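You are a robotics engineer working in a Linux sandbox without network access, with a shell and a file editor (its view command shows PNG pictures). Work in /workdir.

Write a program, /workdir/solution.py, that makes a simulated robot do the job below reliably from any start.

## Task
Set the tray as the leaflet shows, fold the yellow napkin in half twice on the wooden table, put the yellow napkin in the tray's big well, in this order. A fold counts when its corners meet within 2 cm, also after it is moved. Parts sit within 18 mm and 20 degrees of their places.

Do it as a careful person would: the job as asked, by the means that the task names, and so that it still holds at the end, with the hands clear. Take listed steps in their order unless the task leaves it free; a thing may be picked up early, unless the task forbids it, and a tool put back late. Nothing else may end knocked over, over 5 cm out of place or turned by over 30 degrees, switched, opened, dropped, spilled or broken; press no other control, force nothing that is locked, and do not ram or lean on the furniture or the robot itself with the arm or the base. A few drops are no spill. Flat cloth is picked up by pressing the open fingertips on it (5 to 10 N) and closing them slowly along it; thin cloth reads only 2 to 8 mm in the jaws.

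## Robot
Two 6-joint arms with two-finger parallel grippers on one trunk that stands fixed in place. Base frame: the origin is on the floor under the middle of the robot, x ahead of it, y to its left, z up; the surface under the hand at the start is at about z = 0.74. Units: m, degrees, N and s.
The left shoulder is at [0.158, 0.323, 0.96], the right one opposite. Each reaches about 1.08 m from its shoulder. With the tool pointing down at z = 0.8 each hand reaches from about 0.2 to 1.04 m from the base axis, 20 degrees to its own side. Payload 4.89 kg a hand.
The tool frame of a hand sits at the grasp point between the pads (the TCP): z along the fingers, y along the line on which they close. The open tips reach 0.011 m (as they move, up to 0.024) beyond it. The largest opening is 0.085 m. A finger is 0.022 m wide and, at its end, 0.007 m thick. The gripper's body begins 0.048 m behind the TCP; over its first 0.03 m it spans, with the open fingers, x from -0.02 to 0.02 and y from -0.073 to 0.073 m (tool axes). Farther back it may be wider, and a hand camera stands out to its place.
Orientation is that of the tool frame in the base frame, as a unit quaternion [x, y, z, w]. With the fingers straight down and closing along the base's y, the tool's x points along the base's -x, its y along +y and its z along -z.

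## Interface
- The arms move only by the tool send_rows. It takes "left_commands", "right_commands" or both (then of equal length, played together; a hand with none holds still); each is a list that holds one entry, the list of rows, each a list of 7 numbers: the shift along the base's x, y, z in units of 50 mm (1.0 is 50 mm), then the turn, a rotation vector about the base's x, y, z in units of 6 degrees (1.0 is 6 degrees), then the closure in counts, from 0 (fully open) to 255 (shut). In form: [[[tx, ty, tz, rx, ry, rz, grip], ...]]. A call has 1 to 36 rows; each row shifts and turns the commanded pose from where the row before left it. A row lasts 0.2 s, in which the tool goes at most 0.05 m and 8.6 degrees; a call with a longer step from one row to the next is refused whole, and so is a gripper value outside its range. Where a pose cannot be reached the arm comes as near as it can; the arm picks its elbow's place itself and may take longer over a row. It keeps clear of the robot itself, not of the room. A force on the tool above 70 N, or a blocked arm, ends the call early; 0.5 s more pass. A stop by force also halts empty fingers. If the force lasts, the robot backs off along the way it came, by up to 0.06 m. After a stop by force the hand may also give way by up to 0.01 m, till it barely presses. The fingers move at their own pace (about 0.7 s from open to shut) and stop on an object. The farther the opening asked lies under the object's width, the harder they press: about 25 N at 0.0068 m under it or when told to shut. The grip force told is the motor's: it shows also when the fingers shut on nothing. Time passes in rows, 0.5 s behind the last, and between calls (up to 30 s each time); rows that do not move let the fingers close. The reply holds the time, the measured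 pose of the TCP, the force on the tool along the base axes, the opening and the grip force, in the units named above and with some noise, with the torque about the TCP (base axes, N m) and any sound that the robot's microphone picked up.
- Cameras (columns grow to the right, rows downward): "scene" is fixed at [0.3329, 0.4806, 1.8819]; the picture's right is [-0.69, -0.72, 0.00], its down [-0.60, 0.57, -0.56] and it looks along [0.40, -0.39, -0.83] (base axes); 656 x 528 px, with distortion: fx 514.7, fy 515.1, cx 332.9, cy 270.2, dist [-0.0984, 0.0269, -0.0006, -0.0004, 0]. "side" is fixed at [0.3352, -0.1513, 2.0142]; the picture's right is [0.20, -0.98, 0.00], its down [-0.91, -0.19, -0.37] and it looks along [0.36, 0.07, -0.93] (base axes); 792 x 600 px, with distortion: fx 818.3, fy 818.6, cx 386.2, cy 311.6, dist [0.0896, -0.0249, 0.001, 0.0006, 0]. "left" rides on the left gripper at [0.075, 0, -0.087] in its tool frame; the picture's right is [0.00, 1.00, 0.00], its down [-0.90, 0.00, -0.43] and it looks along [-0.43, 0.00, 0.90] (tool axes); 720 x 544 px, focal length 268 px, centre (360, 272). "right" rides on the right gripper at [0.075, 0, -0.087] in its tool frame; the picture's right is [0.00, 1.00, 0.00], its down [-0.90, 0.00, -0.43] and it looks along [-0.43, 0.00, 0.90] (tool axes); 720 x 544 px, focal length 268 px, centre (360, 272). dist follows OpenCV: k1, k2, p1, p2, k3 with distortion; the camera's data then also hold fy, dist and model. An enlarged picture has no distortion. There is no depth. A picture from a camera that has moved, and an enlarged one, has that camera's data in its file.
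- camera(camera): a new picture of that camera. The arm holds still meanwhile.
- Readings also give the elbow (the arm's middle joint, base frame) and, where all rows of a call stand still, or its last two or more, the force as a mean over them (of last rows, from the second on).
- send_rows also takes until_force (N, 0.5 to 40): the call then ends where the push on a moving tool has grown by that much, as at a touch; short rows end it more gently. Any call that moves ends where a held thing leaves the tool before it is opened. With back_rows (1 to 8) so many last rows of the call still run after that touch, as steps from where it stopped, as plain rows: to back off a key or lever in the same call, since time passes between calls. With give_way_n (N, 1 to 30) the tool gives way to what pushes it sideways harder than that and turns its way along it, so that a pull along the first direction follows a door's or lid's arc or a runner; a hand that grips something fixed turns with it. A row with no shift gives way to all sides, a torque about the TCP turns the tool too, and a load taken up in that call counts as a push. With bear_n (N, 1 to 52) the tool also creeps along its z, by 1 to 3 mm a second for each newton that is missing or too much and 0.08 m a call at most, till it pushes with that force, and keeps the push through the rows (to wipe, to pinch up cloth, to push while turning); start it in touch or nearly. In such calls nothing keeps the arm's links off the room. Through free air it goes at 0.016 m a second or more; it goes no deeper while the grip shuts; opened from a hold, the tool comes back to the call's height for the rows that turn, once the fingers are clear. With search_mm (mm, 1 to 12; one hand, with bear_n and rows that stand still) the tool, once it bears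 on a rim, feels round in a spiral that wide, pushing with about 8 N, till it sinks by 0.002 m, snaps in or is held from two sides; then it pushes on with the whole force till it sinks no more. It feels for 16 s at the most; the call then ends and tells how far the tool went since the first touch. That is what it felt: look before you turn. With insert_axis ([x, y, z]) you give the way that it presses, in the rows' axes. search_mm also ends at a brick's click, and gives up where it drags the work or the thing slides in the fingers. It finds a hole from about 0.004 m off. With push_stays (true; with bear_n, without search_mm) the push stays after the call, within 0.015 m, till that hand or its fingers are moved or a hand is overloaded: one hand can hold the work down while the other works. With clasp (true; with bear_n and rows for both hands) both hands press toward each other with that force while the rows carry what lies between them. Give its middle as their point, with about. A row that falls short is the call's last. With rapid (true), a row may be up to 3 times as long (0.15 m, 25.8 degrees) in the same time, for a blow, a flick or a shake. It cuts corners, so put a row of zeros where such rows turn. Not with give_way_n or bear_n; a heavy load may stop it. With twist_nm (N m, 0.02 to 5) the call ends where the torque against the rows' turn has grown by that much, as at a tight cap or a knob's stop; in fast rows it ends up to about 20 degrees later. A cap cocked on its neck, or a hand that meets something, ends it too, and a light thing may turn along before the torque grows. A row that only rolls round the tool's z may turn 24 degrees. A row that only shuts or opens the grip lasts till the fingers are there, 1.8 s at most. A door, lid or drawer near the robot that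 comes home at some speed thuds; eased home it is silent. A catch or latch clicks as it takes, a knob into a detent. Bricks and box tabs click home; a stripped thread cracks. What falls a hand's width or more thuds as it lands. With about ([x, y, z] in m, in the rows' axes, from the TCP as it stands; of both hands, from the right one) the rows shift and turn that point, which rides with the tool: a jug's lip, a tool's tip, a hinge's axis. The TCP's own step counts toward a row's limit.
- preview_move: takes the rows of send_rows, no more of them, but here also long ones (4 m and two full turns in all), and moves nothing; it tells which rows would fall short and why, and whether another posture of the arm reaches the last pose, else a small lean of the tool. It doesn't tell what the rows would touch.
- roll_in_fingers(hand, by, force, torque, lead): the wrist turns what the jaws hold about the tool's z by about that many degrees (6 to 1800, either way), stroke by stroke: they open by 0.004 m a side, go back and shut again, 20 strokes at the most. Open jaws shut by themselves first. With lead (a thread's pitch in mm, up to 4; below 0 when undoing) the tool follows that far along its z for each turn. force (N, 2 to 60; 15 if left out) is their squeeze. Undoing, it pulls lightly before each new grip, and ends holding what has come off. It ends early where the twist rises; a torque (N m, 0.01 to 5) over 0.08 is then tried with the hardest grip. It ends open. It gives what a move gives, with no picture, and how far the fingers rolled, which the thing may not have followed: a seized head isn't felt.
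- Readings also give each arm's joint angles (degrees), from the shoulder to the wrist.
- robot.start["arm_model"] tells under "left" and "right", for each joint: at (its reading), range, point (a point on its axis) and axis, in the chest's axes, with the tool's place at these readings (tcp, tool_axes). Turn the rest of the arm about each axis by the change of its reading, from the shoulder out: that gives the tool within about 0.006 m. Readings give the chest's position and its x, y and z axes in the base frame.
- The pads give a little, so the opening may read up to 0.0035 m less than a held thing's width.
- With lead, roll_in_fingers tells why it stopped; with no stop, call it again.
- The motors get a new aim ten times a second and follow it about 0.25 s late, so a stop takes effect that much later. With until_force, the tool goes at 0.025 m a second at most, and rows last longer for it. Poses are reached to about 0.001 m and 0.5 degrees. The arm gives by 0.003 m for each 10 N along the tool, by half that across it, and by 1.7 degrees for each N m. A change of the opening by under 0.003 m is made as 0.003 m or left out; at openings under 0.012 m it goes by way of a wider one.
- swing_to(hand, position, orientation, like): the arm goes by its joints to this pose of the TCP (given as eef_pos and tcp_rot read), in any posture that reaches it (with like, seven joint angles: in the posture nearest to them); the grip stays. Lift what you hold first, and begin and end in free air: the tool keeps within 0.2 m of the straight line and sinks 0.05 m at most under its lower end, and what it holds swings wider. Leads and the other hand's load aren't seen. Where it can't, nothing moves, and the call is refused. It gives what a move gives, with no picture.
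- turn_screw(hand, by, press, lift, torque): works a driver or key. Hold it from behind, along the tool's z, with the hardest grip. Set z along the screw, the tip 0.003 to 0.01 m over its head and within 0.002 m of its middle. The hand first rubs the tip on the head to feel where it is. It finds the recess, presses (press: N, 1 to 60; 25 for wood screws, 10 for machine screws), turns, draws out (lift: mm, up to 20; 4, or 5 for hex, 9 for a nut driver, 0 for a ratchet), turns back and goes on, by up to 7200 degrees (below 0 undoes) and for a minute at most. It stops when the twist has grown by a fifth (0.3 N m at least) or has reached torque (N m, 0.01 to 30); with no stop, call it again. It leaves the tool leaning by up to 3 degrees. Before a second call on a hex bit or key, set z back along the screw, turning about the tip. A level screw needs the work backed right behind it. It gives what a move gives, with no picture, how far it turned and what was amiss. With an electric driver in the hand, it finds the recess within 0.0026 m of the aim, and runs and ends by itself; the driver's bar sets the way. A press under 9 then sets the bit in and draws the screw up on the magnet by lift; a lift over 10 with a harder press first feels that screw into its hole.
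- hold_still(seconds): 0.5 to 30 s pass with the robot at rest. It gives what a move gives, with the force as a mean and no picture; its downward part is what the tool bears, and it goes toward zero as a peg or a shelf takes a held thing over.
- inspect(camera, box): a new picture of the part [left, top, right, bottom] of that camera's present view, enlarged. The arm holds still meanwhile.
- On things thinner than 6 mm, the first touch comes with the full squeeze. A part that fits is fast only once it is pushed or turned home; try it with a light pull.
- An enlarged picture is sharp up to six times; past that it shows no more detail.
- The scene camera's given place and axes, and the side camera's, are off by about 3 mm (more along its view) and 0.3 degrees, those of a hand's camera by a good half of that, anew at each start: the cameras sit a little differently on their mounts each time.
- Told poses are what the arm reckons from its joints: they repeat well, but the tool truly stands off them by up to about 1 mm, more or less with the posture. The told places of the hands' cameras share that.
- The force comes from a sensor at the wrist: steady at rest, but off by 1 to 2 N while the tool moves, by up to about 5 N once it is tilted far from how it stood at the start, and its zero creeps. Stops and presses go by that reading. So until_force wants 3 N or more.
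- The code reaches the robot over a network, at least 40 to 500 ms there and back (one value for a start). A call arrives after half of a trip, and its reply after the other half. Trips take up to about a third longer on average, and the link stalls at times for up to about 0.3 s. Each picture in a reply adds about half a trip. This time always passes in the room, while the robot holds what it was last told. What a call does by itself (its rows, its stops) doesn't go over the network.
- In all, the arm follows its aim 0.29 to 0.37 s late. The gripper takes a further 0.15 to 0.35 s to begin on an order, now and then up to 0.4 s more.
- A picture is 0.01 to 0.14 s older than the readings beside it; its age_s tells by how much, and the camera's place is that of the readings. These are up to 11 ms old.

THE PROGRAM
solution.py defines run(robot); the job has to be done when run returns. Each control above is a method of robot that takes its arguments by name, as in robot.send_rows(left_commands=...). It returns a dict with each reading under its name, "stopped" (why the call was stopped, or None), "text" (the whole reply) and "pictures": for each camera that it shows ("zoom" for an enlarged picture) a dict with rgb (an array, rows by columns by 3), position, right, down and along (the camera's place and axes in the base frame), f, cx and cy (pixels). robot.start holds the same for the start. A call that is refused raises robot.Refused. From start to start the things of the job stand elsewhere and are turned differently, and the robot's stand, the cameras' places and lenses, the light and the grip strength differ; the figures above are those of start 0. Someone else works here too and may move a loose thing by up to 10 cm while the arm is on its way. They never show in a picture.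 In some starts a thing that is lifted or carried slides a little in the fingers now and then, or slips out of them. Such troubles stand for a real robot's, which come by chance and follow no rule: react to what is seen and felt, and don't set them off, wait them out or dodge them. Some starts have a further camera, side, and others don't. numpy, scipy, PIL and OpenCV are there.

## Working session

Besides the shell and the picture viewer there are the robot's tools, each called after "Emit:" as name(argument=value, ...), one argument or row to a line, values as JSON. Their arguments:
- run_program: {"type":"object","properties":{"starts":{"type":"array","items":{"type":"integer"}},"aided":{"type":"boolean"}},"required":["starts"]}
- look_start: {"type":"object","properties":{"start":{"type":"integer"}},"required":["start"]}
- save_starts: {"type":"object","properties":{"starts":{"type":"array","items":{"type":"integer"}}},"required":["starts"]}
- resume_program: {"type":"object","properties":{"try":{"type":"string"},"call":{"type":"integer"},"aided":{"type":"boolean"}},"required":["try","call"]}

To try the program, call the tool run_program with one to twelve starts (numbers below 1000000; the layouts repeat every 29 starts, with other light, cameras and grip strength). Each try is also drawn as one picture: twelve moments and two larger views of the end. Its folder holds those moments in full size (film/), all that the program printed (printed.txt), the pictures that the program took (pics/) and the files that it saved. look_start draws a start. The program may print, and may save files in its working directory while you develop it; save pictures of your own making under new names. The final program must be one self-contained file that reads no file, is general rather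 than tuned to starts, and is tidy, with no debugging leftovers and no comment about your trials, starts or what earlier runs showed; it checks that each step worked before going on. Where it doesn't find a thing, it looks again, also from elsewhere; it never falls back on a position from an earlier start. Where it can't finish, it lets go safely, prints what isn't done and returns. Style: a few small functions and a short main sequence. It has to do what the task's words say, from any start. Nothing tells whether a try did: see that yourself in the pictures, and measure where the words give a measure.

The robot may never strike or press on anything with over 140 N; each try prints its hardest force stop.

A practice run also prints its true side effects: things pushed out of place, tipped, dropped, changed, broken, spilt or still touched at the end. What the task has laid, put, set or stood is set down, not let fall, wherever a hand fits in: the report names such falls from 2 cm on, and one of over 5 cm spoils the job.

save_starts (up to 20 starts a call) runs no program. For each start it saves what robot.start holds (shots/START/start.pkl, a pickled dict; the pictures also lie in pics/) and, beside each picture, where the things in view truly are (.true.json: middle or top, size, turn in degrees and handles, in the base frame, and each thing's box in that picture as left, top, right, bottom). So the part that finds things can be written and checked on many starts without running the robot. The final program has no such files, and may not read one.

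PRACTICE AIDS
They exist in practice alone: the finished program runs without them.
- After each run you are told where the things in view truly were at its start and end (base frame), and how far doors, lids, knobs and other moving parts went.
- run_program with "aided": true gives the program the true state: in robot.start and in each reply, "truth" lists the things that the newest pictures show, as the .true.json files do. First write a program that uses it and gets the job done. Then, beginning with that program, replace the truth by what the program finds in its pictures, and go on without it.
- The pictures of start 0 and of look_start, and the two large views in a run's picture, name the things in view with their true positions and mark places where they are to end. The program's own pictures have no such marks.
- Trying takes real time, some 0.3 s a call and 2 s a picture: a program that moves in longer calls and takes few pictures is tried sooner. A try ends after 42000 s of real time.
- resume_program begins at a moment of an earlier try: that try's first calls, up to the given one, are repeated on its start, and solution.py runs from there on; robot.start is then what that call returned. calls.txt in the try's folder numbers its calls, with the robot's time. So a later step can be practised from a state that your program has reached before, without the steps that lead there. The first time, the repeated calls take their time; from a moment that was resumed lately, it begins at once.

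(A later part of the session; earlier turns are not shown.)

```bash
cd /workdir && ls && cat src/5_napkin.py
```

```text
data.py
dev
ev.py
ev2.py
ev3.py
geo.py
ik.py
ik2.py
last.py
lay.py
lg.py
mk.sh
mont.py
nt.sh
pics
runs
sh.py
shots
so.py
so2.py
solution.py
src
start0
tr.py
tv.py


# ---------------------------------------------------------------- folding the napkin
# To take an edge flat, the hands slide it a little over the table's edge and close on its faces.

SIDE = 0.315
OVERHANG = 0.022
BITE = 0.022
INSET = 0.019
WELL = -0.072
SIDES = {"left": 1, "right": -1}
EDGE_PRESSES = {hand: (0.042, side * 0.13) for hand, side in SIDES.items()}


def outline(room, view):
    """The rim of the napkin as the view shows it, or None."""
    ahead, left = np.meshgrid(np.arange(-0.04, 0.575, 0.002), np.arange(-0.585, 0.585, 0.002))
    points = lifted(from_frame(room.table, np.stack([ahead, left], -1)), TABLE_Z + 0.003)
    free = room.from_leaflet(points.reshape(-1, 3)).reshape(ahead.shape) > 0.005
    checks = (view.at("checks", points) > 0.5) & free
    cloth = (view.at("cloth", points) > 0.5) & free & (cv2.dilate(checks.astype(np.uint8), np.ones((27, 27))) > 0)
    cloth = cv2.morphologyEx(cv2.medianBlur(cloth.astype(np.uint8), 3), cv2.MORPH_CLOSE, np.ones((5, 5)))
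    rim = max(cv2.findContours(cloth, cv2.RETR_EXTERNAL, cv2.CHAIN_APPROX_NONE)[0], key=cv2.contourArea, default=None)
    return None if rim is None or cv2.contourArea(rim) < 1200 else points[rim[:, 0, 1], rim[:, 0, 0], :2]


def look_at_napkin(room, height=0.3):
    """A view that shows the whole napkin, and its rim."""
    for aim in (room.napkin, *(from_frame(room.table, spot) for spot in ((0.15, 0.1), (0.15, 0.4), (0.15, -0.25)))):
        for _ in range(3):
            view = room.look(aim, height, yaw=room.table[2])
            rim = outline(room, view)
            if rim is None:
                break
            outward = (rim - rim.mean(0)) / norm(rim - rim.mean(0))[:, None]
            room.napkin = aim = (rim.min(0) + rim.max(0)) / 2
            if view.at("seen", lifted(rim + 0.012 * outward, TABLE_Z)).min() > 0.5:
                return view, rim
            height = min(height + 0.06, 0.42)
    raise Trouble("the napkin was not found")


def lies_still(view, rim):
    """Whether the part of the rim that this view shows is still the napkin's."""
    outward = 0.012 * (rim - rim.mean(0)) / norm(rim - rim.mean(0))[:, None]
    inner, outer = lifted(rim - outward, TABLE_Z + 0.003), lifted(rim + outward, TABLE_Z + 0.003)
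    seen = view.at("seen", inner) * view.at("seen", outer)
    return ((view.at("cloth", inner) - view.at("cloth", outer)) * seen).sum() > 0.5 * seen.sum()


def corners(view, rim):
    """The right-angled corners of the rim with their scores; the cloth lies between a corner's yaw and its left."""
    places = np.concatenate([lifted(rim[::2], yaw) for yaw in range(0, 360, 10)])
    scores, found = CORNER.score([view], places, TABLE_Z, CORNER.blur), []
    while scores.max() > 0.5:
        found.append(CORNER.refine([view], places[scores.argmax()]))
        scores[norm(places[:, :2] - places[scores.argmax(), :2]) < 0.04] = 0
    return [(place, score) for place, score in found if score > CORNER.good]


def packet(rim, yaw):
    """The box round a folded napkin: its place, turned about like yaw, and its size ahead and to the left."""
    turn = cv2.minAreaRect(rim.astype(np.float32))[2]
    frame = np.array([0.0, 0.0, yaw + wrap(turn - yaw, 90)])
    low, high = np.percentile(to_frame(frame, rim), [2, 98], axis=0)
    return np.array([*from_frame(frame, (low + high) / 2), frame[2]]), high - low


def fingertips(arms, hand, xy, height, yaw):
    """The pose with the shut fingertips at xy, leaning outward as far as the arm needs it."""
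    for lean in range(0, 46, 2):
        pose = tip_pose(xy, TABLE_Z + height, yaw, lean * unit(arms.outward(hand, xy)), 0.0)
        if arms.reaches(hand, pose):
            break
    return pose


def slide(room, rim, presses, places):
    """Presses shut fingertips on the cloth, at points given in its own frame, and draws that frame through the places."""
    arms = room.arms
    places = np.concatenate([places[:1], *(np.linspace(a, b, 7)[1:] for a, b in zip(places, places[1:]))])
    ways = {hand: [fingertips(arms, hand, from_frame(place, point), 0.0, place[2]) for place in places] for hand, point in presses.items()}
    approach(room, {hand: shifted(way[0], 0.08) for hand, way in ways.items()}, 0.0)
    if not all(lies_still(arms.view(hand), rim) for hand in ways):
        raise Trouble("the napkin has moved")
    arms.go({hand: [shifted(way[0], 0.016)] for hand, way in ways.items()}, 0.12)
    for hand, way in ways.items():
        arms.move({hand: [shifted(way[0], -0.005)]}, 0.02, until_force=4)
    arms.move({hand: [shifted(pose, arms.pose(hand)[2] - way[0][2]) for pose in way[1:]] for hand, way in ways.items()}, 0.07, bear_n=5)
    arms.go({hand: [shifted(arms.pose(hand), 0.02), shifted(arms.pose(hand), HOVER)] for hand in ways}, 0.12)
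    room.napkin = from_frame(places[-1], to_frame(places[0], room.napkin))


def approach(room, poses, opening):
    """Brings one hand, or both in turn, to these poses."""
    order = sorted(poses, key=lambda hand: norm(room.arms.pose(hand)[:3] - poses[hand][:3]))
    room.make_way(order[0])
    for hand in order:
        room.travel(hand, poses[hand], opening)


def elbow_room(room, hand, points, reach):
    """How far these points lie inside the part of the table where the hand can work."""
    ahead, left = to_frame(room.table, points).T
    return np.min([reach - norm(points - room.arms.base[hand][:2]), ahead - 0.015, 0.56 - ahead, 0.56 - left,
                   room.from_leaflet(lifted(points, TABLE_Z)) - 0.04, to_frame(room.tray, points)[:, 1] - 0.14], 0)


def slide_plan(room, rim, found):
    """The hand, corner and goal of the slide that spreads the napkin and brings two of its corners into reach."""
    plans = []
    for (corner, score), hand in product(found, HANDS):
        start, tail = corner[:2] + 0.03 * unit(corner[2] + 45), rim[norm(rim - corner[:2]).argmax()]
        goals = room.spots(0.015, 0.03)
        goals = goals[norm(goals - tail) > max(1.36 * SIDE, norm(start - tail) + 0.01)]
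        half = (goals - tail) / norm(goals - tail)[:, None] * SIDE / np.sqrt(2)
        square = [goals - 0.865 * half + side for side in (half, half @ [[0, 1], [-1, 0]], -half, half @ [[0, -1], [1, 0]])]
        pairs = [np.min([elbow_room(room, "left", left, 0.93), elbow_room(room, "right", right, 0.925),
                         (left - right) @ unit(room.table[2] + 90) - 0.12], 0) for left, right in zip(square, square[1:] + square[:1])]
        track = np.min([elbow_room(room, hand, start + share * (goals - start), 0.99) for share in np.linspace(0, 1, 6)], 0)
        worth = np.minimum(np.max(pairs, 0), 0.04) + 0.3 * score - 0.1 * norm(goals - start) + np.minimum(track, 0.01)
        worth[(track < -0.005) | (to_frame(room.table, goals - half)[:, 0] < 0.17)] = -np.inf
        if len(goals):
            plans.append((worth.max(), hand, start, goals[worth.argmax()]))
    worth, *plan = max(plans, key=lambda plan: plan[0], default=[-np.inf])
    if worth == -np.inf:
        raise Trouble("no corner of the napkin can be pulled")
    return plan


def free_edge(room, found):
    """The middle of a whole edge that lies straight and in reach, looking into the cloth; None if there is none."""
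    edges = []
    for (left, first), (right, second) in product(found, found):
        along = bearing(right[:2] - left[:2])
        edge = np.array([*(left[:2] + right[:2]) / 2, room.table[2] + wrap(along + 90 - room.table[2])])
        if (abs(norm(right[:2] - left[:2]) - SIDE) < 0.016 and abs(edge[2] - room.table[2]) < 75
                and max(abs(wrap(left[2] - along)), abs(wrap(right[2] - 90 - along))) < 14
                and all(elbow_room(room, hand, from_frame(edge, [point]), 1.0) > -0.01 for hand, point in EDGE_PRESSES.items())):
            edges.append((first + second, tuple(edge)))
    return np.array(max(edges)[1]) if edges else None


def workplace(room):
    """The point of the table's near edge at which neither arm is cramped or overstretched."""
    def awkward(place):
        near = [norm(from_frame(place, [-0.26, 0.14 * side]) - room.arms.base[hand][:2]) for hand, side in SIDES.items()]
        far = [norm(from_frame(place, [0.2, 0.06 * side]) - room.arms.base[hand][:2]) for hand, side in SIDES.items()]
        return max(far) - 2 * min(*near, 0.43)

    place = min((moved(room.table, 0, left) for left in np.arange(0.02, 0.3, 0.01)), key=awkward)
    for height in (0.22, 0.3):
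        edge, score = EDGE.refine([room.look(from_frame(place, [0.06, 0]), height, yaw=place[2])], place)
        if score > EDGE.good:
            return moved(edge, 0, to_frame(edge, place)[1])
    raise Trouble("the table's edge was not found")


@dataclass
class Hold:
    """A hand's hold on the napkin's near edge: how far to the left, and how far its fingers point inward."""
    hand: str
    left: float
    splay: float

    def pose(self, frame, ahead, height, lean, width=0.0):
        """The pose that leans ahead and has the inner edge of the lower fingertip at this point of the frame."""
        side = SIDES[self.hand]
        turn = Rotation.from_euler("xyz", [-self.splay * side, -lean, frame[2]], degrees=True) * rotation([0, 0, 0, -90 * side, 0, 0])
        tip = turn.apply([0, -side * width / 2, tip_length(width)])
        return pose_of([*from_frame(frame, [ahead, self.left]), TABLE_Z + height] - tip, turn)


def draw(arms, holds, frame, way, speed, width=0.0, **options):
    """Takes the holds along a way of (ahead, height, least lean), leaning farther where an arm needs it."""
    def pose(hold, ahead, height, least):
        poses = [hold.pose(frame, ahead, height, lean, width) for lean in range(least, max(least, 60) + 1, 5)]
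        return next((pose for pose in poses if arms.reaches(hold.hand, pose)), poses[-1])

    stopped = arms.move({hold.hand: [pose(hold, *point) for point in way] for hold in holds}, speed, width, **options)
    if stopped and not options:
        raise Trouble(stopped)


def corner_by(arms, hold, frame, ahead, reach):
    """The napkin's near corner on this hand's side, as its camera sees it."""
    side = SIDES[hold.hand]
    points = grid(from_frame(frame, [ahead + 0.014, hold.left]), reach, 0.004)
    place, score = CORNER.find([arms.view(hold.hand)], points, yaws=frame[2] - 45 - 45 * side + np.arange(-20, 21, 10))
    if score < 0.5:
        raise Trouble(f"the napkin's {hold.hand} corner does not lie flat")
    return place[:2]


def scoop(room, bench, holds):
    """Lifts the overhanging edge on the lower fingers and closes on it."""
    arms, width, lean = room.arms, 0.056, 74
    approach(room, {hold.hand: hold.pose(bench, -0.02, 0.1, 0, width) for hold in holds}, width)
    for hold in holds:
        hold.left = to_frame(bench, corner_by(arms, hold, bench, -OVERHANG, 0.03))[1] - SIDES[hold.hand] * INSET
    gap = 0.004 + 0.011 * np.sin(np.radians(holds[0].splay))
    draw(arms, holds, bench, [(-0.06, 0.04, lean), (-0.045, -0.03, lean), (-0.015, -0.03, lean)], 0.12, width)
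    draw(arms, holds, bench, [(-gap, -0.03, lean)], 0.02, width, until_force=5)
    draw(arms, holds, bench, [(-gap, -0.02, lean), (-gap - 0.004, -0.01, lean), (-gap - 0.006, -0.001, lean), (-gap, 0.001, lean)], 0.03, width)
    steps = np.linspace(width, 0, 9)
    arms.send({hold.hand: [((hold.pose(bench, 0, 0, lean, b) - hold.pose(bench, 0, 0, lean, a))[:3], np.zeros(3), max(0.0, b - 0.012))
                           for a, b in zip(steps, [*steps[1:], 0.0])] for hold in holds})
    if not all(0.0007 < arms.width(hold.hand) < 0.012 for hold in holds):
        raise Trouble("the napkin's edge was not caught")


def lay_down(arms, holds, frame, ahead, height, lean):
    """Sets the held edge down, lifts the upper fingers and draws the lower ones out from under it."""
    draw(arms, holds, frame, [(ahead + 0.04, height + 0.025, lean), (ahead + 0.01, height + 0.003, lean), (ahead, height, lean)], 0.08)
    draw(arms, holds, frame, [(ahead, height, lean)] * 3, 0.1, 0.02)
    draw(arms, holds, frame, [(ahead - 0.035, height, lean)], 0.05, 0.02)
    draw(arms, holds, frame, [(ahead - 0.05, height + 0.03, lean), (ahead - 0.05, 0.13, 0)], 0.15, 0.02)


def fold(room, bench, width):
    """Lets the napkin hang, draws it flat onto the table and lays the held corners back on the other two."""
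    arms, doubled = room.arms, width < 0.7 * SIDE
    holds = [Hold(hand, side * (width / 2 - INSET), 12 if doubled else 0) for hand, side in SIDES.items()]
    scoop(room, bench, holds)
    draw(arms, holds, bench, [(0.01, 0.04, 70), (0.08, 0.2, 20), (0.06, 0.31, 10), (-0.035, 0.31, 10), (-0.035, 0.26, 10)], 0.15)
    draw(arms, holds, bench, [(0.11, 0.25, 15), (0.165, 0.2, 20), (0.2, 0.13, 25), (0.195, 0.08, 25), (0.145, 0.06, 25)], 0.12)
    left, right = (to_frame(bench, corner_by(arms, hold, bench, 0.03, 0.045)) for hold in holds)
    ahead = right[0] if doubled else (left[0] + right[0]) / 2
    edge = moved(bench, ahead, (left[1] + right[1] - holds[0].left - holds[1].left) / 2)
    lay_down(arms, holds, edge, BITE, 0.016 if doubled else 0.011, 55)
    room.napkin = from_frame(edge, [SIDE / 4, 0])


def halve(room, bench, view, rim):
    """Folds the napkin once; while no edge of it lies free, spreads it by a corner instead."""
    found = corners(view, rim)
    edge = free_edge(room, found)
    if edge is None:
        hand, start, goal = slide_plan(room, rim, found)
        slide(room, rim, {hand: (0, 0)}, lifted(np.array([start, goal]), room.arms.outward(hand, start)))
        room.napkin = goal + 0.2 * unit(bearing(rim.mean(0) - goal))
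    else:
        slide(room, rim, EDGE_PRESSES, [edge, moved(bench, 0.015), moved(bench, -OVERHANG)])
        fold(room, bench, SIDE)


def quarter(room, bench, view, rim):
    """Turns the halved napkin's left end toward the table's edge and folds it again."""
    place, size = packet(rim, bench[2])
    if size[0] > size[1]:
        place, size = place + [0, 0, 90], size[::-1]
    pivot = moved(bench, 0.15)
    slide(room, rim, {"left": (0, size[1] / 2 - 0.045), "right": (0, 0.055 - size[1] / 2)},
          [place, [*pivot[:2], place[2]], pivot + [0, 0, 90], moved(bench, size[1] / 2 - OVERHANG, 0, 90)])
    fold(room, bench, size[0])


def lay_in_well(room, bench, view, rim):
    """Lifts the folded napkin by its four corners and lays it out along the diagonal of the big well."""
    arms, (place, size) = room.arms, packet(rim, bench[2])
    slide(room, rim, {"right": (0.05 - size[0] / 2, 0)}, [place, moved(bench, size[0] / 2 - OVERHANG - 0.003)])
    hold = Hold("right", INSET - size[1] / 2, 20)
    scoop(room, bench, [hold])
    draw(arms, [hold], bench, [(0.01, 0.04, 70), (0.05, 0.12, 40)], 0.12)
    hold.splay -= 45
    draw(arms, [hold], bench, [(0.08, 0.23, 0)], 0.12)
    hold.left, well = 0.0, moved(room.tray, WELL, 0, -45)
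    draw(arms, [hold], well, [(0.09, 0.23, 0)], 0.15)
    draw(arms, [hold], well, [(0.1, 0.19, 0), (0.06, 0.145, 15)], 0.1)
    lay_down(arms, [hold], well, -0.082, 0.02, 40)
    room.napkin = well[:2]


def steps_done(room, rim):
    """How far the napkin has come, by its shape: 1 if halved, 2 if folded twice, 3 if it lies so in the well."""
    place, size = packet(rim, room.tray[2])
    if cv2.contourArea(rim.astype(np.float32)) < 0.88 * size.prod() or abs(min(size) - SIDE / 2) > 0.02:
        return 0
    if abs(max(size) - SIDE / 2) > 0.025:
        return int(abs(max(size) - SIDE) < 0.025)
    return 2 + int(norm(place[:2] - from_frame(room.tray, [WELL, 0])) < 0.035)


def let_go(room):
    """Sets down over the table whatever the hands still hold, opens them and lifts them clear."""
    arms = room.arms
    holding = [hand for hand in HANDS if arms.opening[hand] == 0 and arms.width(hand) > 0.0007]
    aloft = {hand: arms.pose(hand) for hand in holding if arms.pose(hand)[2] > TABLE_Z + 0.05}
    for hand, pose in aloft.items():
        pose = shifted(pose, 0, (0.16 - to_frame(room.table, pose)[0]) * unit(room.table[2]))
        aloft[hand] = [pose, shifted(pose, TABLE_Z + 0.04 - pose[2])]
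    if aloft:
        arms.move(aloft, 0.025, until_force=8)
    if holding:
        arms.jaws(holding, 0.03)
    for hand in HANDS:
        pose = arms.pose(hand)
        if pose[2] < TABLE_Z + HOVER:
            back = pose + [*(-0.04 * rotation(pose).apply([0, 0, 1])), 0, 0, 0]
            arms.move({hand: [back, [*back[:2], TABLE_Z + 0.15, back[3], 0, 0]]}, 0.1)


def fold_and_lay(room):
    """Folds the napkin twice and lays it in the well, looking after each step at what is left to do."""
    bench, done = workplace(room), -1
    for _ in range(12):
        view, rim = look_at_napkin(room, 0.24 if done > 0 else 0.3)
        done = min(done + 1, steps_done(room, rim))
        if done == 3:
            return
        try:
            (halve, quarter, lay_in_well)[done](room, bench, view, rim)
        except Trouble as trouble:
            print("Trying again:", trouble)
            let_go(room)
    raise Trouble("the napkin could not be " + ("folded", "folded a second time", "laid in the well")[done])
```

```bash
cd /workdir && cat src/1_arms.py && cat mk.sh dev/m2.py dev/wrap.py nt.sh so2.py
```

```text
"""Sets the dessert tray as its leaflet shows, folds the napkin twice and lays it in the big well."""
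from dataclasses import dataclass
from itertools import product

import cv2
import numpy as np
from scipy.ndimage import map_coordinates
from scipy.spatial.transform import Rotation

HANDS = ("left", "right")
TABLE_Z = 0.74
FLOOR_Z = 0.745
OPEN = 0.085


class Trouble(Exception):
    """A step that cannot be finished."""


# ---------------------------------------------------------------- geometry
# A place is [x, y, yaw]. A hand's pose is [x, y, z, yaw, lean x, lean y]: it looks toward yaw,
# closes across it, and its fingers point away from straight down by the lean vector (degrees).

def unit(angle):
    return np.stack([np.cos(np.radians(angle)), np.sin(np.radians(angle))], -1)


def bearing(vector):
    return float(np.degrees(np.arctan2(vector[1], vector[0])))


def wrap(angle, period=360.0):
    return (angle + period / 2) % period - period / 2


def norm(vector):
    return np.linalg.norm(vector, axis=-1)


def ramp(value, low, high):
    return np.clip((value - low) / (high - low), 0.0, 1.0)


def lifted(xy, z):
    return np.concatenate([xy, np.broadcast_to(z, np.shape(xy)[:-1])[..., None]], -1)


def grid(middle, half, step):
    steps = np.arange(-round(half / step), round(half / step) + 1) * step
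    return np.stack(np.meshgrid(steps, steps), -1).reshape(-1, 2) + middle[:2]


def from_frame(place, points):
    """Points given as (ahead, left) of a place, in the base frame."""
    return place[:2] + np.asarray(points) @ unit(place[2] + np.array([0, 90]))


def moved(place, ahead=0.0, left=0.0, turn=0.0):
    return np.array([*from_frame(place, [ahead, left]), place[2] + turn])


def to_frame(place, points):
    return (np.asarray(points)[..., :2] - place[:2]) @ unit(place[2] + np.array([0, 90])).T


def rotation(pose):
    lean = Rotation.from_rotvec([pose[5], -pose[4], 0.0], degrees=True)
    return lean * Rotation.from_euler("z", pose[3], degrees=True) * Rotation.from_quat([0, 1, 0, 0])


def pose_of(place, turn):
    along = turn.apply([0, 0, 1])
    lean = along[:2] / max(norm(along[:2]), 1e-9) * np.degrees(np.arccos(np.clip(-along[2], -1, 1)))
    spin = Rotation.from_rotvec([-lean[1], lean[0], 0.0], degrees=True) * turn
    return np.array([*place, bearing(spin.apply([-1, 0, 0])), *lean])


def shifted(pose, dz=0.0, dxy=(0.0, 0.0)):
    return pose + np.array([*dxy, dz, 0.0, 0.0, 0.0])


def tip_length(width):
    """How far the fingertips reach beyond the TCP at this opening."""
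    return np.sqrt(0.057 ** 2 - (width / 2 - 0.0055) ** 2) - 0.0325


def tip_pose(xy, z, yaw, lean, width):
    """The pose that has the fingertips round xy with their lowest corner at height z."""
    pose = np.array([*xy, z, yaw, *lean], float)
    x, y, along = rotation(pose).as_matrix().T
    pose[:2] -= (tip_length(width) - 0.005) * along[:2]
    pose[2] += -tip_length(width) * along[2] + 0.011 * abs(x[2]) + (width / 2 + 0.007) * abs(y[2])
    return pose


def hand_balls(pose, width):
    """Balls (centres, radii) that cover the fingers, the gripper, its camera and the wrist."""
    tip = tip_length(width)
    balls = [(0, 0, -0.085, 0.04), (0, 0, -0.13, 0.045), (0, 0, -0.18, 0.05), (0, 0, -0.24, 0.06), (0.08, 0, -0.095, 0.03)]
    for side in (1, -1):
        balls += [(0, side * (width / 2 + 0.002), tip - 0.008, 0.011), (0, side * (width / 2 + 0.008), tip - 0.035, 0.015),
                  (0, side * (width / 4 + 0.032), -0.04, 0.018), (0, side * 0.053, -0.065, 0.02)]
    balls = np.array(balls)
    return pose[:3] + rotation(pose).apply(balls[:, :3]), balls[:, 3]


# ---------------------------------------------------------------- arms

class Arms:
    """Moves the two arms and keeps their newest readings."""

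    def __init__(self, robot):
        self.robot, self.reply = robot, robot.start
        chest = np.array(robot.start["chest position"])
        self.base = {"left": chest + [0.06, 0.42, 0], "right": chest + [0.06, -0.42, 0]}
        self.opening = {hand: self.width(hand) for hand in HANDS}

    def width(self, hand):
        return self.reply[hand + "_gripper_width"]

    def outward(self, hand, xy):
        return bearing(xy[:2] - self.base[hand][:2])

    def pose(self, hand):
        return pose_of(self.reply[hand + "_eef_pos"], Rotation.from_quat(self.reply[hand + "_tcp_rot"]))

    def _posture(self, hand, pose):
        """The arm's bearing, and its stretch from the shoulder to the first wrist joint."""
        along = rotation(pose).apply([0, 0, 1])
        wrist = pose[:3] - 0.242 * along - self.base[hand]
        aside = np.degrees(np.arcsin(min(1.0, 0.134 / norm(wrist[:2]))))
        pan = bearing(wrist) + (aside if hand == "left" else -aside)
        link = np.array([-along[2], along[:2] @ unit(pan)])
        return pan, norm([wrist[:2] @ unit(pan), wrist[2]] - 0.1 * link / norm(link))

    def reaches(self, hand, pose):
        pan, stretch = self._posture(hand, pose)
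        return 0.25 < stretch < 0.806 and abs(wrap(pose[3] - pan)) < 160

    def within_reach(self, hand, pose):
        """The pose, drawn toward the shoulder as far as the arm needs it."""
        for _ in range(4):
            excess = self._posture(hand, pose)[1] - 0.809
            if excess <= 0:
                break
            pose = shifted(pose, 0, -excess * unit(self.outward(hand, pose)))
        return pose

    def _unwound(self, hand, pose):
        pan = self._posture(hand, pose)[0]
        return np.array([*pose[:3], pan + wrap(pose[3] - pan), *pose[4:]])

    def send(self, rows, **options):
        """Plays rows of (shift, turn, opening) for each hand; returns why they were stopped, or None."""
        for first in range(0, len(next(iter(rows.values()))), 36):
            commands = {hand + "_commands": [[[*map(float, shift / 0.05), *map(float, turn / 6),
                                               float(np.clip(255 * (1 - width / OPEN), 0, 255))]
                                              for shift, turn, width in steps[first:first + 36]]] for hand, steps in rows.items()}
            self.reply = self.robot.send_rows(**commands, **options)
            if self.reply["stopped"]:
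                break
        return self.reply["stopped"]

    def move(self, ways, speed=0.2, opening=None, **options):
        """Takes each hand through its list of poses, the hands in step; returns why it was stopped, or None."""
        if opening is not None:
            self.opening.update({hand: opening for hand in ways})
        ways = {hand: np.array([self._unwound(hand, pose) for pose in [self.pose(hand), *(self.within_reach(hand, p) for p in way)]])
                for hand, way in ways.items()}
        legs = np.abs([np.diff(way, axis=0) for way in ways.values()])
        need = np.maximum(norm(legs[..., :3]) / (0.2 * speed), (legs[..., 3] + norm(legs[..., 4:])) / 8).max(0)
        marks = np.concatenate([[0], np.cumsum(np.maximum(np.ceil(need), 1))])
        rows = {}
        for hand, way in ways.items():
            poses = np.array([np.interp(np.arange(marks[-1] + 1), marks, column) for column in way.T]).T
            poses = [poses[0], *(self.within_reach(hand, pose) for pose in poses[1:])]
            rows[hand] = [(b[:3] - a[:3], (rotation(b) * rotation(a).inv()).as_rotvec(degrees=True), self.opening[hand])
                          for a, b in zip(poses, poses[1:])]
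        stopped = self.send(rows, **options)
        if not stopped and any(norm(self.pose(hand)[:3] - way[-1, :3]) > 0.012 for hand, way in ways.items()):
            return "the arm fell short"
        return stopped

    def go(self, ways, speed=0.2, opening=None):
        """A move through free air, which has to arrive."""
        stopped = self.move(ways, speed, opening)
        if stopped:
            raise Trouble(stopped)

    def jaws(self, hands, width, shift=(0.0, 0.0), steps=1, **options):
        """Brings the fingers to this opening while the hands shift by so much."""
        self.opening.update({hand: width for hand in hands})
        return self.send({hand: [(np.array([*shift, 0.0]) / steps, np.zeros(3), w)
                                 for w in np.linspace(self.width(hand), width, steps + 1)[1:]] for hand in hands}, **options)

    def view(self, camera):
        return View(self.robot.camera(camera=camera)["pictures"][camera])

    def view_pose(self, hand, xy, height, yaw=None):
        """A pose whose camera, this high over the table, has xy in the clear part of its picture."""
        yaw = self.outward(hand, xy) if yaw is None else yaw
        for pitch in range(0, 35, 5):
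            pose = np.array([0, 0, 0, yaw, *(pitch * unit(yaw))], float)
            camera = [*(xy - height * np.tan(np.radians(pitch + 5)) * unit(yaw)), TABLE_Z + height]
            pose[:3] = camera - rotation(pose).apply([0.075, 0, -0.087])
            if self.reaches(hand, pose):
                break
        return pose
#!/bin/sh
cd /workdir && cat src/1_arms.py src/2_sight.py src/3_room.py src/4_tray.py src/5_napkin.py $(for m in "$@"; do echo dev/$m.py; done) dev/wrap.py > solution.py && python -c "import solution"

def run(robot):
    room = Room(robot)
    try:
        if robot.start['time_s'] > 1:
            MATS.good = -1; ft = Room.find_tray
            def ft2(self):
                v = ft(self); self.tray[2] = wrap(self.tray[2], 180); return v
            Room.find_tray = ft2; Room.spot_parts = lambda *a: []
        room.survey()
        if robot.start['time_s'] < 1:
            for name in SETTING:
                set_part(room, name)
        fold_and_lay(room)
    except Trouble as trouble:
        print("Not done:", trouble); SPY.say('TROUBLE', trouble)


import pickle, time, traceback, sys
NAMES = dict(saucer='small saucer', glass='small pudding glass', pot='crumb pot', rest='spoon rest', lid='crumb pot lid', spoon='red sundae spoon')
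class Spy:
    def __init__(s, robot):
        s.r, s.start, s.Refused, s.log, s.T, s.n, s.t = robot, robot.start, robot.Refused, [], {}, 0, 0
        s.f = open('trace.txt', 'w'); s.take(robot.start)
    def take(s, r):
        for t in r.get('truth', []): s.T[t['name']] = t
    def say(s, *a): print(f'[{s.n} {s.t}]', *a, file=s.f, flush=True)
    def send_rows(s, **k):
        s.n += 1; r = s.r.send_rows(**k); s.t = r['time_s']
        if r['stopped'] and 'as much as was asked' not in r['stopped']: s.say('STOP', r['stopped'])
        for l in r['text'].split('\n'):
            if 'out of reach' in l or 'sound' in l or 'heard' in l: s.say(l)
        return r
    def camera(s, camera):
        s.n += 1; r = s.r.camera(camera=camera); s.take(r); p = dict(r['pictures'][camera])
        p['rgb'] = cv2.imencode('.jpg', p['rgb'], [cv2.IMWRITE_JPEG_QUALITY, 97, cv2.IMWRITE_JPEG_SAMPLING_FACTOR, cv2.IMWRITE_JPEG_SAMPLING_FACTOR_444])[1]
        f = sys._getframe(1); tags = []
        while f and len(tags) < 5: tags.append(f.f_code.co_name); f = f.f_back
        s.log.append(dict(n=s.n, cam=camera, pic=p, truth=r.get('truth'), tag='<'.join(tags[1:])))
        return r
    def __getattr__(s, k): s.n += 1; return getattr(s.r, k)
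def terr(name, place):
    t = SPY.T.get(NAMES[name])
    if t is None or place is None: return 'none'
    c = np.array(t['centre'][:2]) - (.028 * unit(t['yaw']) if name == 'spoon' else 0); per = PARTS[name].shape.period
    return f"err {norm(c - place[:2]) * 1000:.1f}" + (f"/{wrap(t['yaw'] - place[2], per):.0f}" if per else '') + f" foot {t['foot_top_z'][0]} tilt {t['tilt']}"
def traced(f, fmt):
    def g(*a, **k):
        r = f(*a, **k); SPY.say(f.__name__, fmt(r, *a)); return r
    return g
sighted = traced(sighted, lambda r, room, view, name, place, foot: f"{name} {terr(name, r)} shift {0 if r is None else norm(r[:2] - place[:2]) * 1000:.1f} score {PARTS[name].shape.refine([view], place if r is None else r, foot)[1]:.2f} foot {foot:.3f}")
pick = traced(pick, lambda r, room, grip: f"{grip} {r} width {room.arms.width(grip.hand)}")
carry = traced(carry, lambda r, room, grip, aim, foot: f"{grip.name} to {aim.round(3).tolist()} {foot} true {SPY.T.get(NAMES[grip.name], {}).get('centre')} tilt {SPY.T.get(NAMES[grip.name], {}).get('tilt')}")
direct_plan0 = direct_plan
relay_plan = traced(relay_plan, lambda r, room, name: f"{r}")
Room.survey = traced(Room.survey, lambda r, room: f"tray {room.tray.round(3)} table {to_frame(room.tray, room.table).round(3)} {room.table[2] - room.tray[2]:.1f} leaflet {to_frame(room.tray, room.leaflet).round(3)} " + ' '.join(n + ' ' + terr(n, p).split(' foot')[0] for n, p in room.places.items()))
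draw_nearer = traced(draw_nearer, lambda r, room, name: f'{name} {room.places[name].round(3)}')
Room.seek = traced(Room.seek, lambda r, room, name, *a: name)
job = run; AIDED = [False]
def run(robot):
    global SPY
    AIDED[0] = 'truth' in robot.start
    SPY = Spy(robot); t0 = time.time()
    try: job(SPY)
    except Exception: SPY.say(traceback.format_exc()); print('CRASH', traceback.format_exc()[-300:])
    finally: SPY.say('real', round(time.time() - t0)); pickle.dump(SPY.log, open('log.pkl', 'wb'))
seat = traced(seat, lambda r, arms, hand, pose, rec: f"{((arms.pose(hand) - pose)[:3] * 1000).round(1)}")
def ntruth(room=None):
    t = next((t for k, t in SPY.T.items() if 'napkin' in k and 'own_corners' in t), None)
    if t is None: return ''
    C = np.array(t['own_corners']); d = lambda i, j: round(norm(C[i] - C[j]) * 1000)
    return f"C {(np.c_[to_frame(ROOM[0].table, C), C[:, 2] - .74] * 1000).round().astype(int).tolist()} 03:{d(0,3)} 12:{d(1,2)} 01:{d(0,1)} 32:{d(3,2)} 02:{d(0,2)} 13:{d(1,3)} top {t['top_z']}"
ROOM = []
_ri = Room.__init__
def _init(self, robot): _ri(self, robot); ROOM.append(self)
Room.__init__ = _init
tf = lambda p: [*(to_frame(ROOM[0].table, p) * 1000).round().astype(int).tolist(), round(wrap(p[2] - ROOM[0].table[2]))]
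if 'look_at_napkin' in globals():
    look_at_napkin = traced(look_at_napkin, lambda r, *a: ntruth())
    corners = traced(corners, lambda r, *a: ' '.join(f'{tf(p)}:{s:.2f}' for p, s in r))
    def dbg(room, hand, tag=''):
        v = room.arms.view(hand); SPY.say(tag, hand, ntruth(), [round(room.arms.width(h) * 1000, 1) for h in HANDS]); return v
    slide = traced(slide, lambda r, room, rim, presses, places: f'{list(presses)} {tf(places[0])} {tf(places[-1])}')
    workplace = traced(workplace, lambda r, room: f'{tf(r)} {r.round(4)}')
    corner_by = traced(corner_by, lambda r, arms, hold, *a: f'{hold.hand} {tf([*r, 0])[:2]} ' + (ntruth() if hold.hand == 'right' else ''))
    scoop = traced(scoop, lambda r, room, bench, holds: (dbg(room, holds[-1].hand, 'held') if AIDED[0] else 0, [round(room.arms.width(h.hand) * 1000, 1) for h in holds])[1])
    steps_done = traced(steps_done, lambda r, room, rim: f'{r} {tf(packet(rim, room.tray[2])[0])} size {(packet(rim, room.tray[2])[1] * 1000).round()} fill {cv2.contourArea(rim.astype(np.float32)) / packet(rim, room.tray[2])[1].prod():.2f}')
    _ls = lies_still
    def lies_still(view, rim):
        r = _ls(view, rim)
        if not r: SPY.say('MOVED', ntruth())
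        return r
    _lg = let_go
    def let_go(room): SPY.say('RETRY', sys.exc_info()[1]); _lg(room)
#!/bin/sh
# napkin trace: run, first lines
sed -n '/workplace/,$p' runs/$1/trace.txt | grep -v '\] scoop' | sed 's/look_at_napkin/look/; s/, /,/g; s/ top .*//; s/^\[\([0-9]*\) [0-9.]*\]/\1/' | cut -c1-150 | head -${2:-18}
import sys
exec(open('src/1_arms.py').read())
from lg import *
from tr import truth
import geo
ims=[]; res=.0024
for a in sys.argv[2:]:
    s,ns=a.split(':'); s=int(s); L={e['n']:e for e in load(f'runs/{sys.argv[1]}_start{s}')}
    t=truth(s%29)['serving tray']; tr=np.array([*t['centre'][:2],t['yaw']+90]); T=np.array([*from_frame(tr,[-.223,.325]),tr[2]])
    for n in ns.split(','):
        e=L[int(n)]
        p=pic(e); G=np.stack(np.meshgrid(np.arange(.47,-.06,-res),np.arange(.5,-.24,-res),indexing='ij'),-1)
        uv=geo.project({k:np.array(v) if isinstance(v,list) else v for k,v in p.items()},lifted(from_frame(T,G),.743)).astype(np.float32); im=cv2.remap(p['rgb'],uv[...,0],uv[...,1],cv2.INTER_LINEAR); t=tru(e,'napkin')
        if t and 'own_corners' in t:
            for k,c in enumerate(t['own_corners']):
                u,v=to_frame(T,c); xy=(int((.5-v)/res),int((.47-u)/res)); cv2.circle(im,xy,3,(255,0,0),1); cv2.putText(im,str(k),(xy[0]+5,xy[1]),0,.45,(255,0,0),1)
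        ims.append(label(im,f"{s}:{n}"))
sheet(ims,'pics/a.png',4,1)
```

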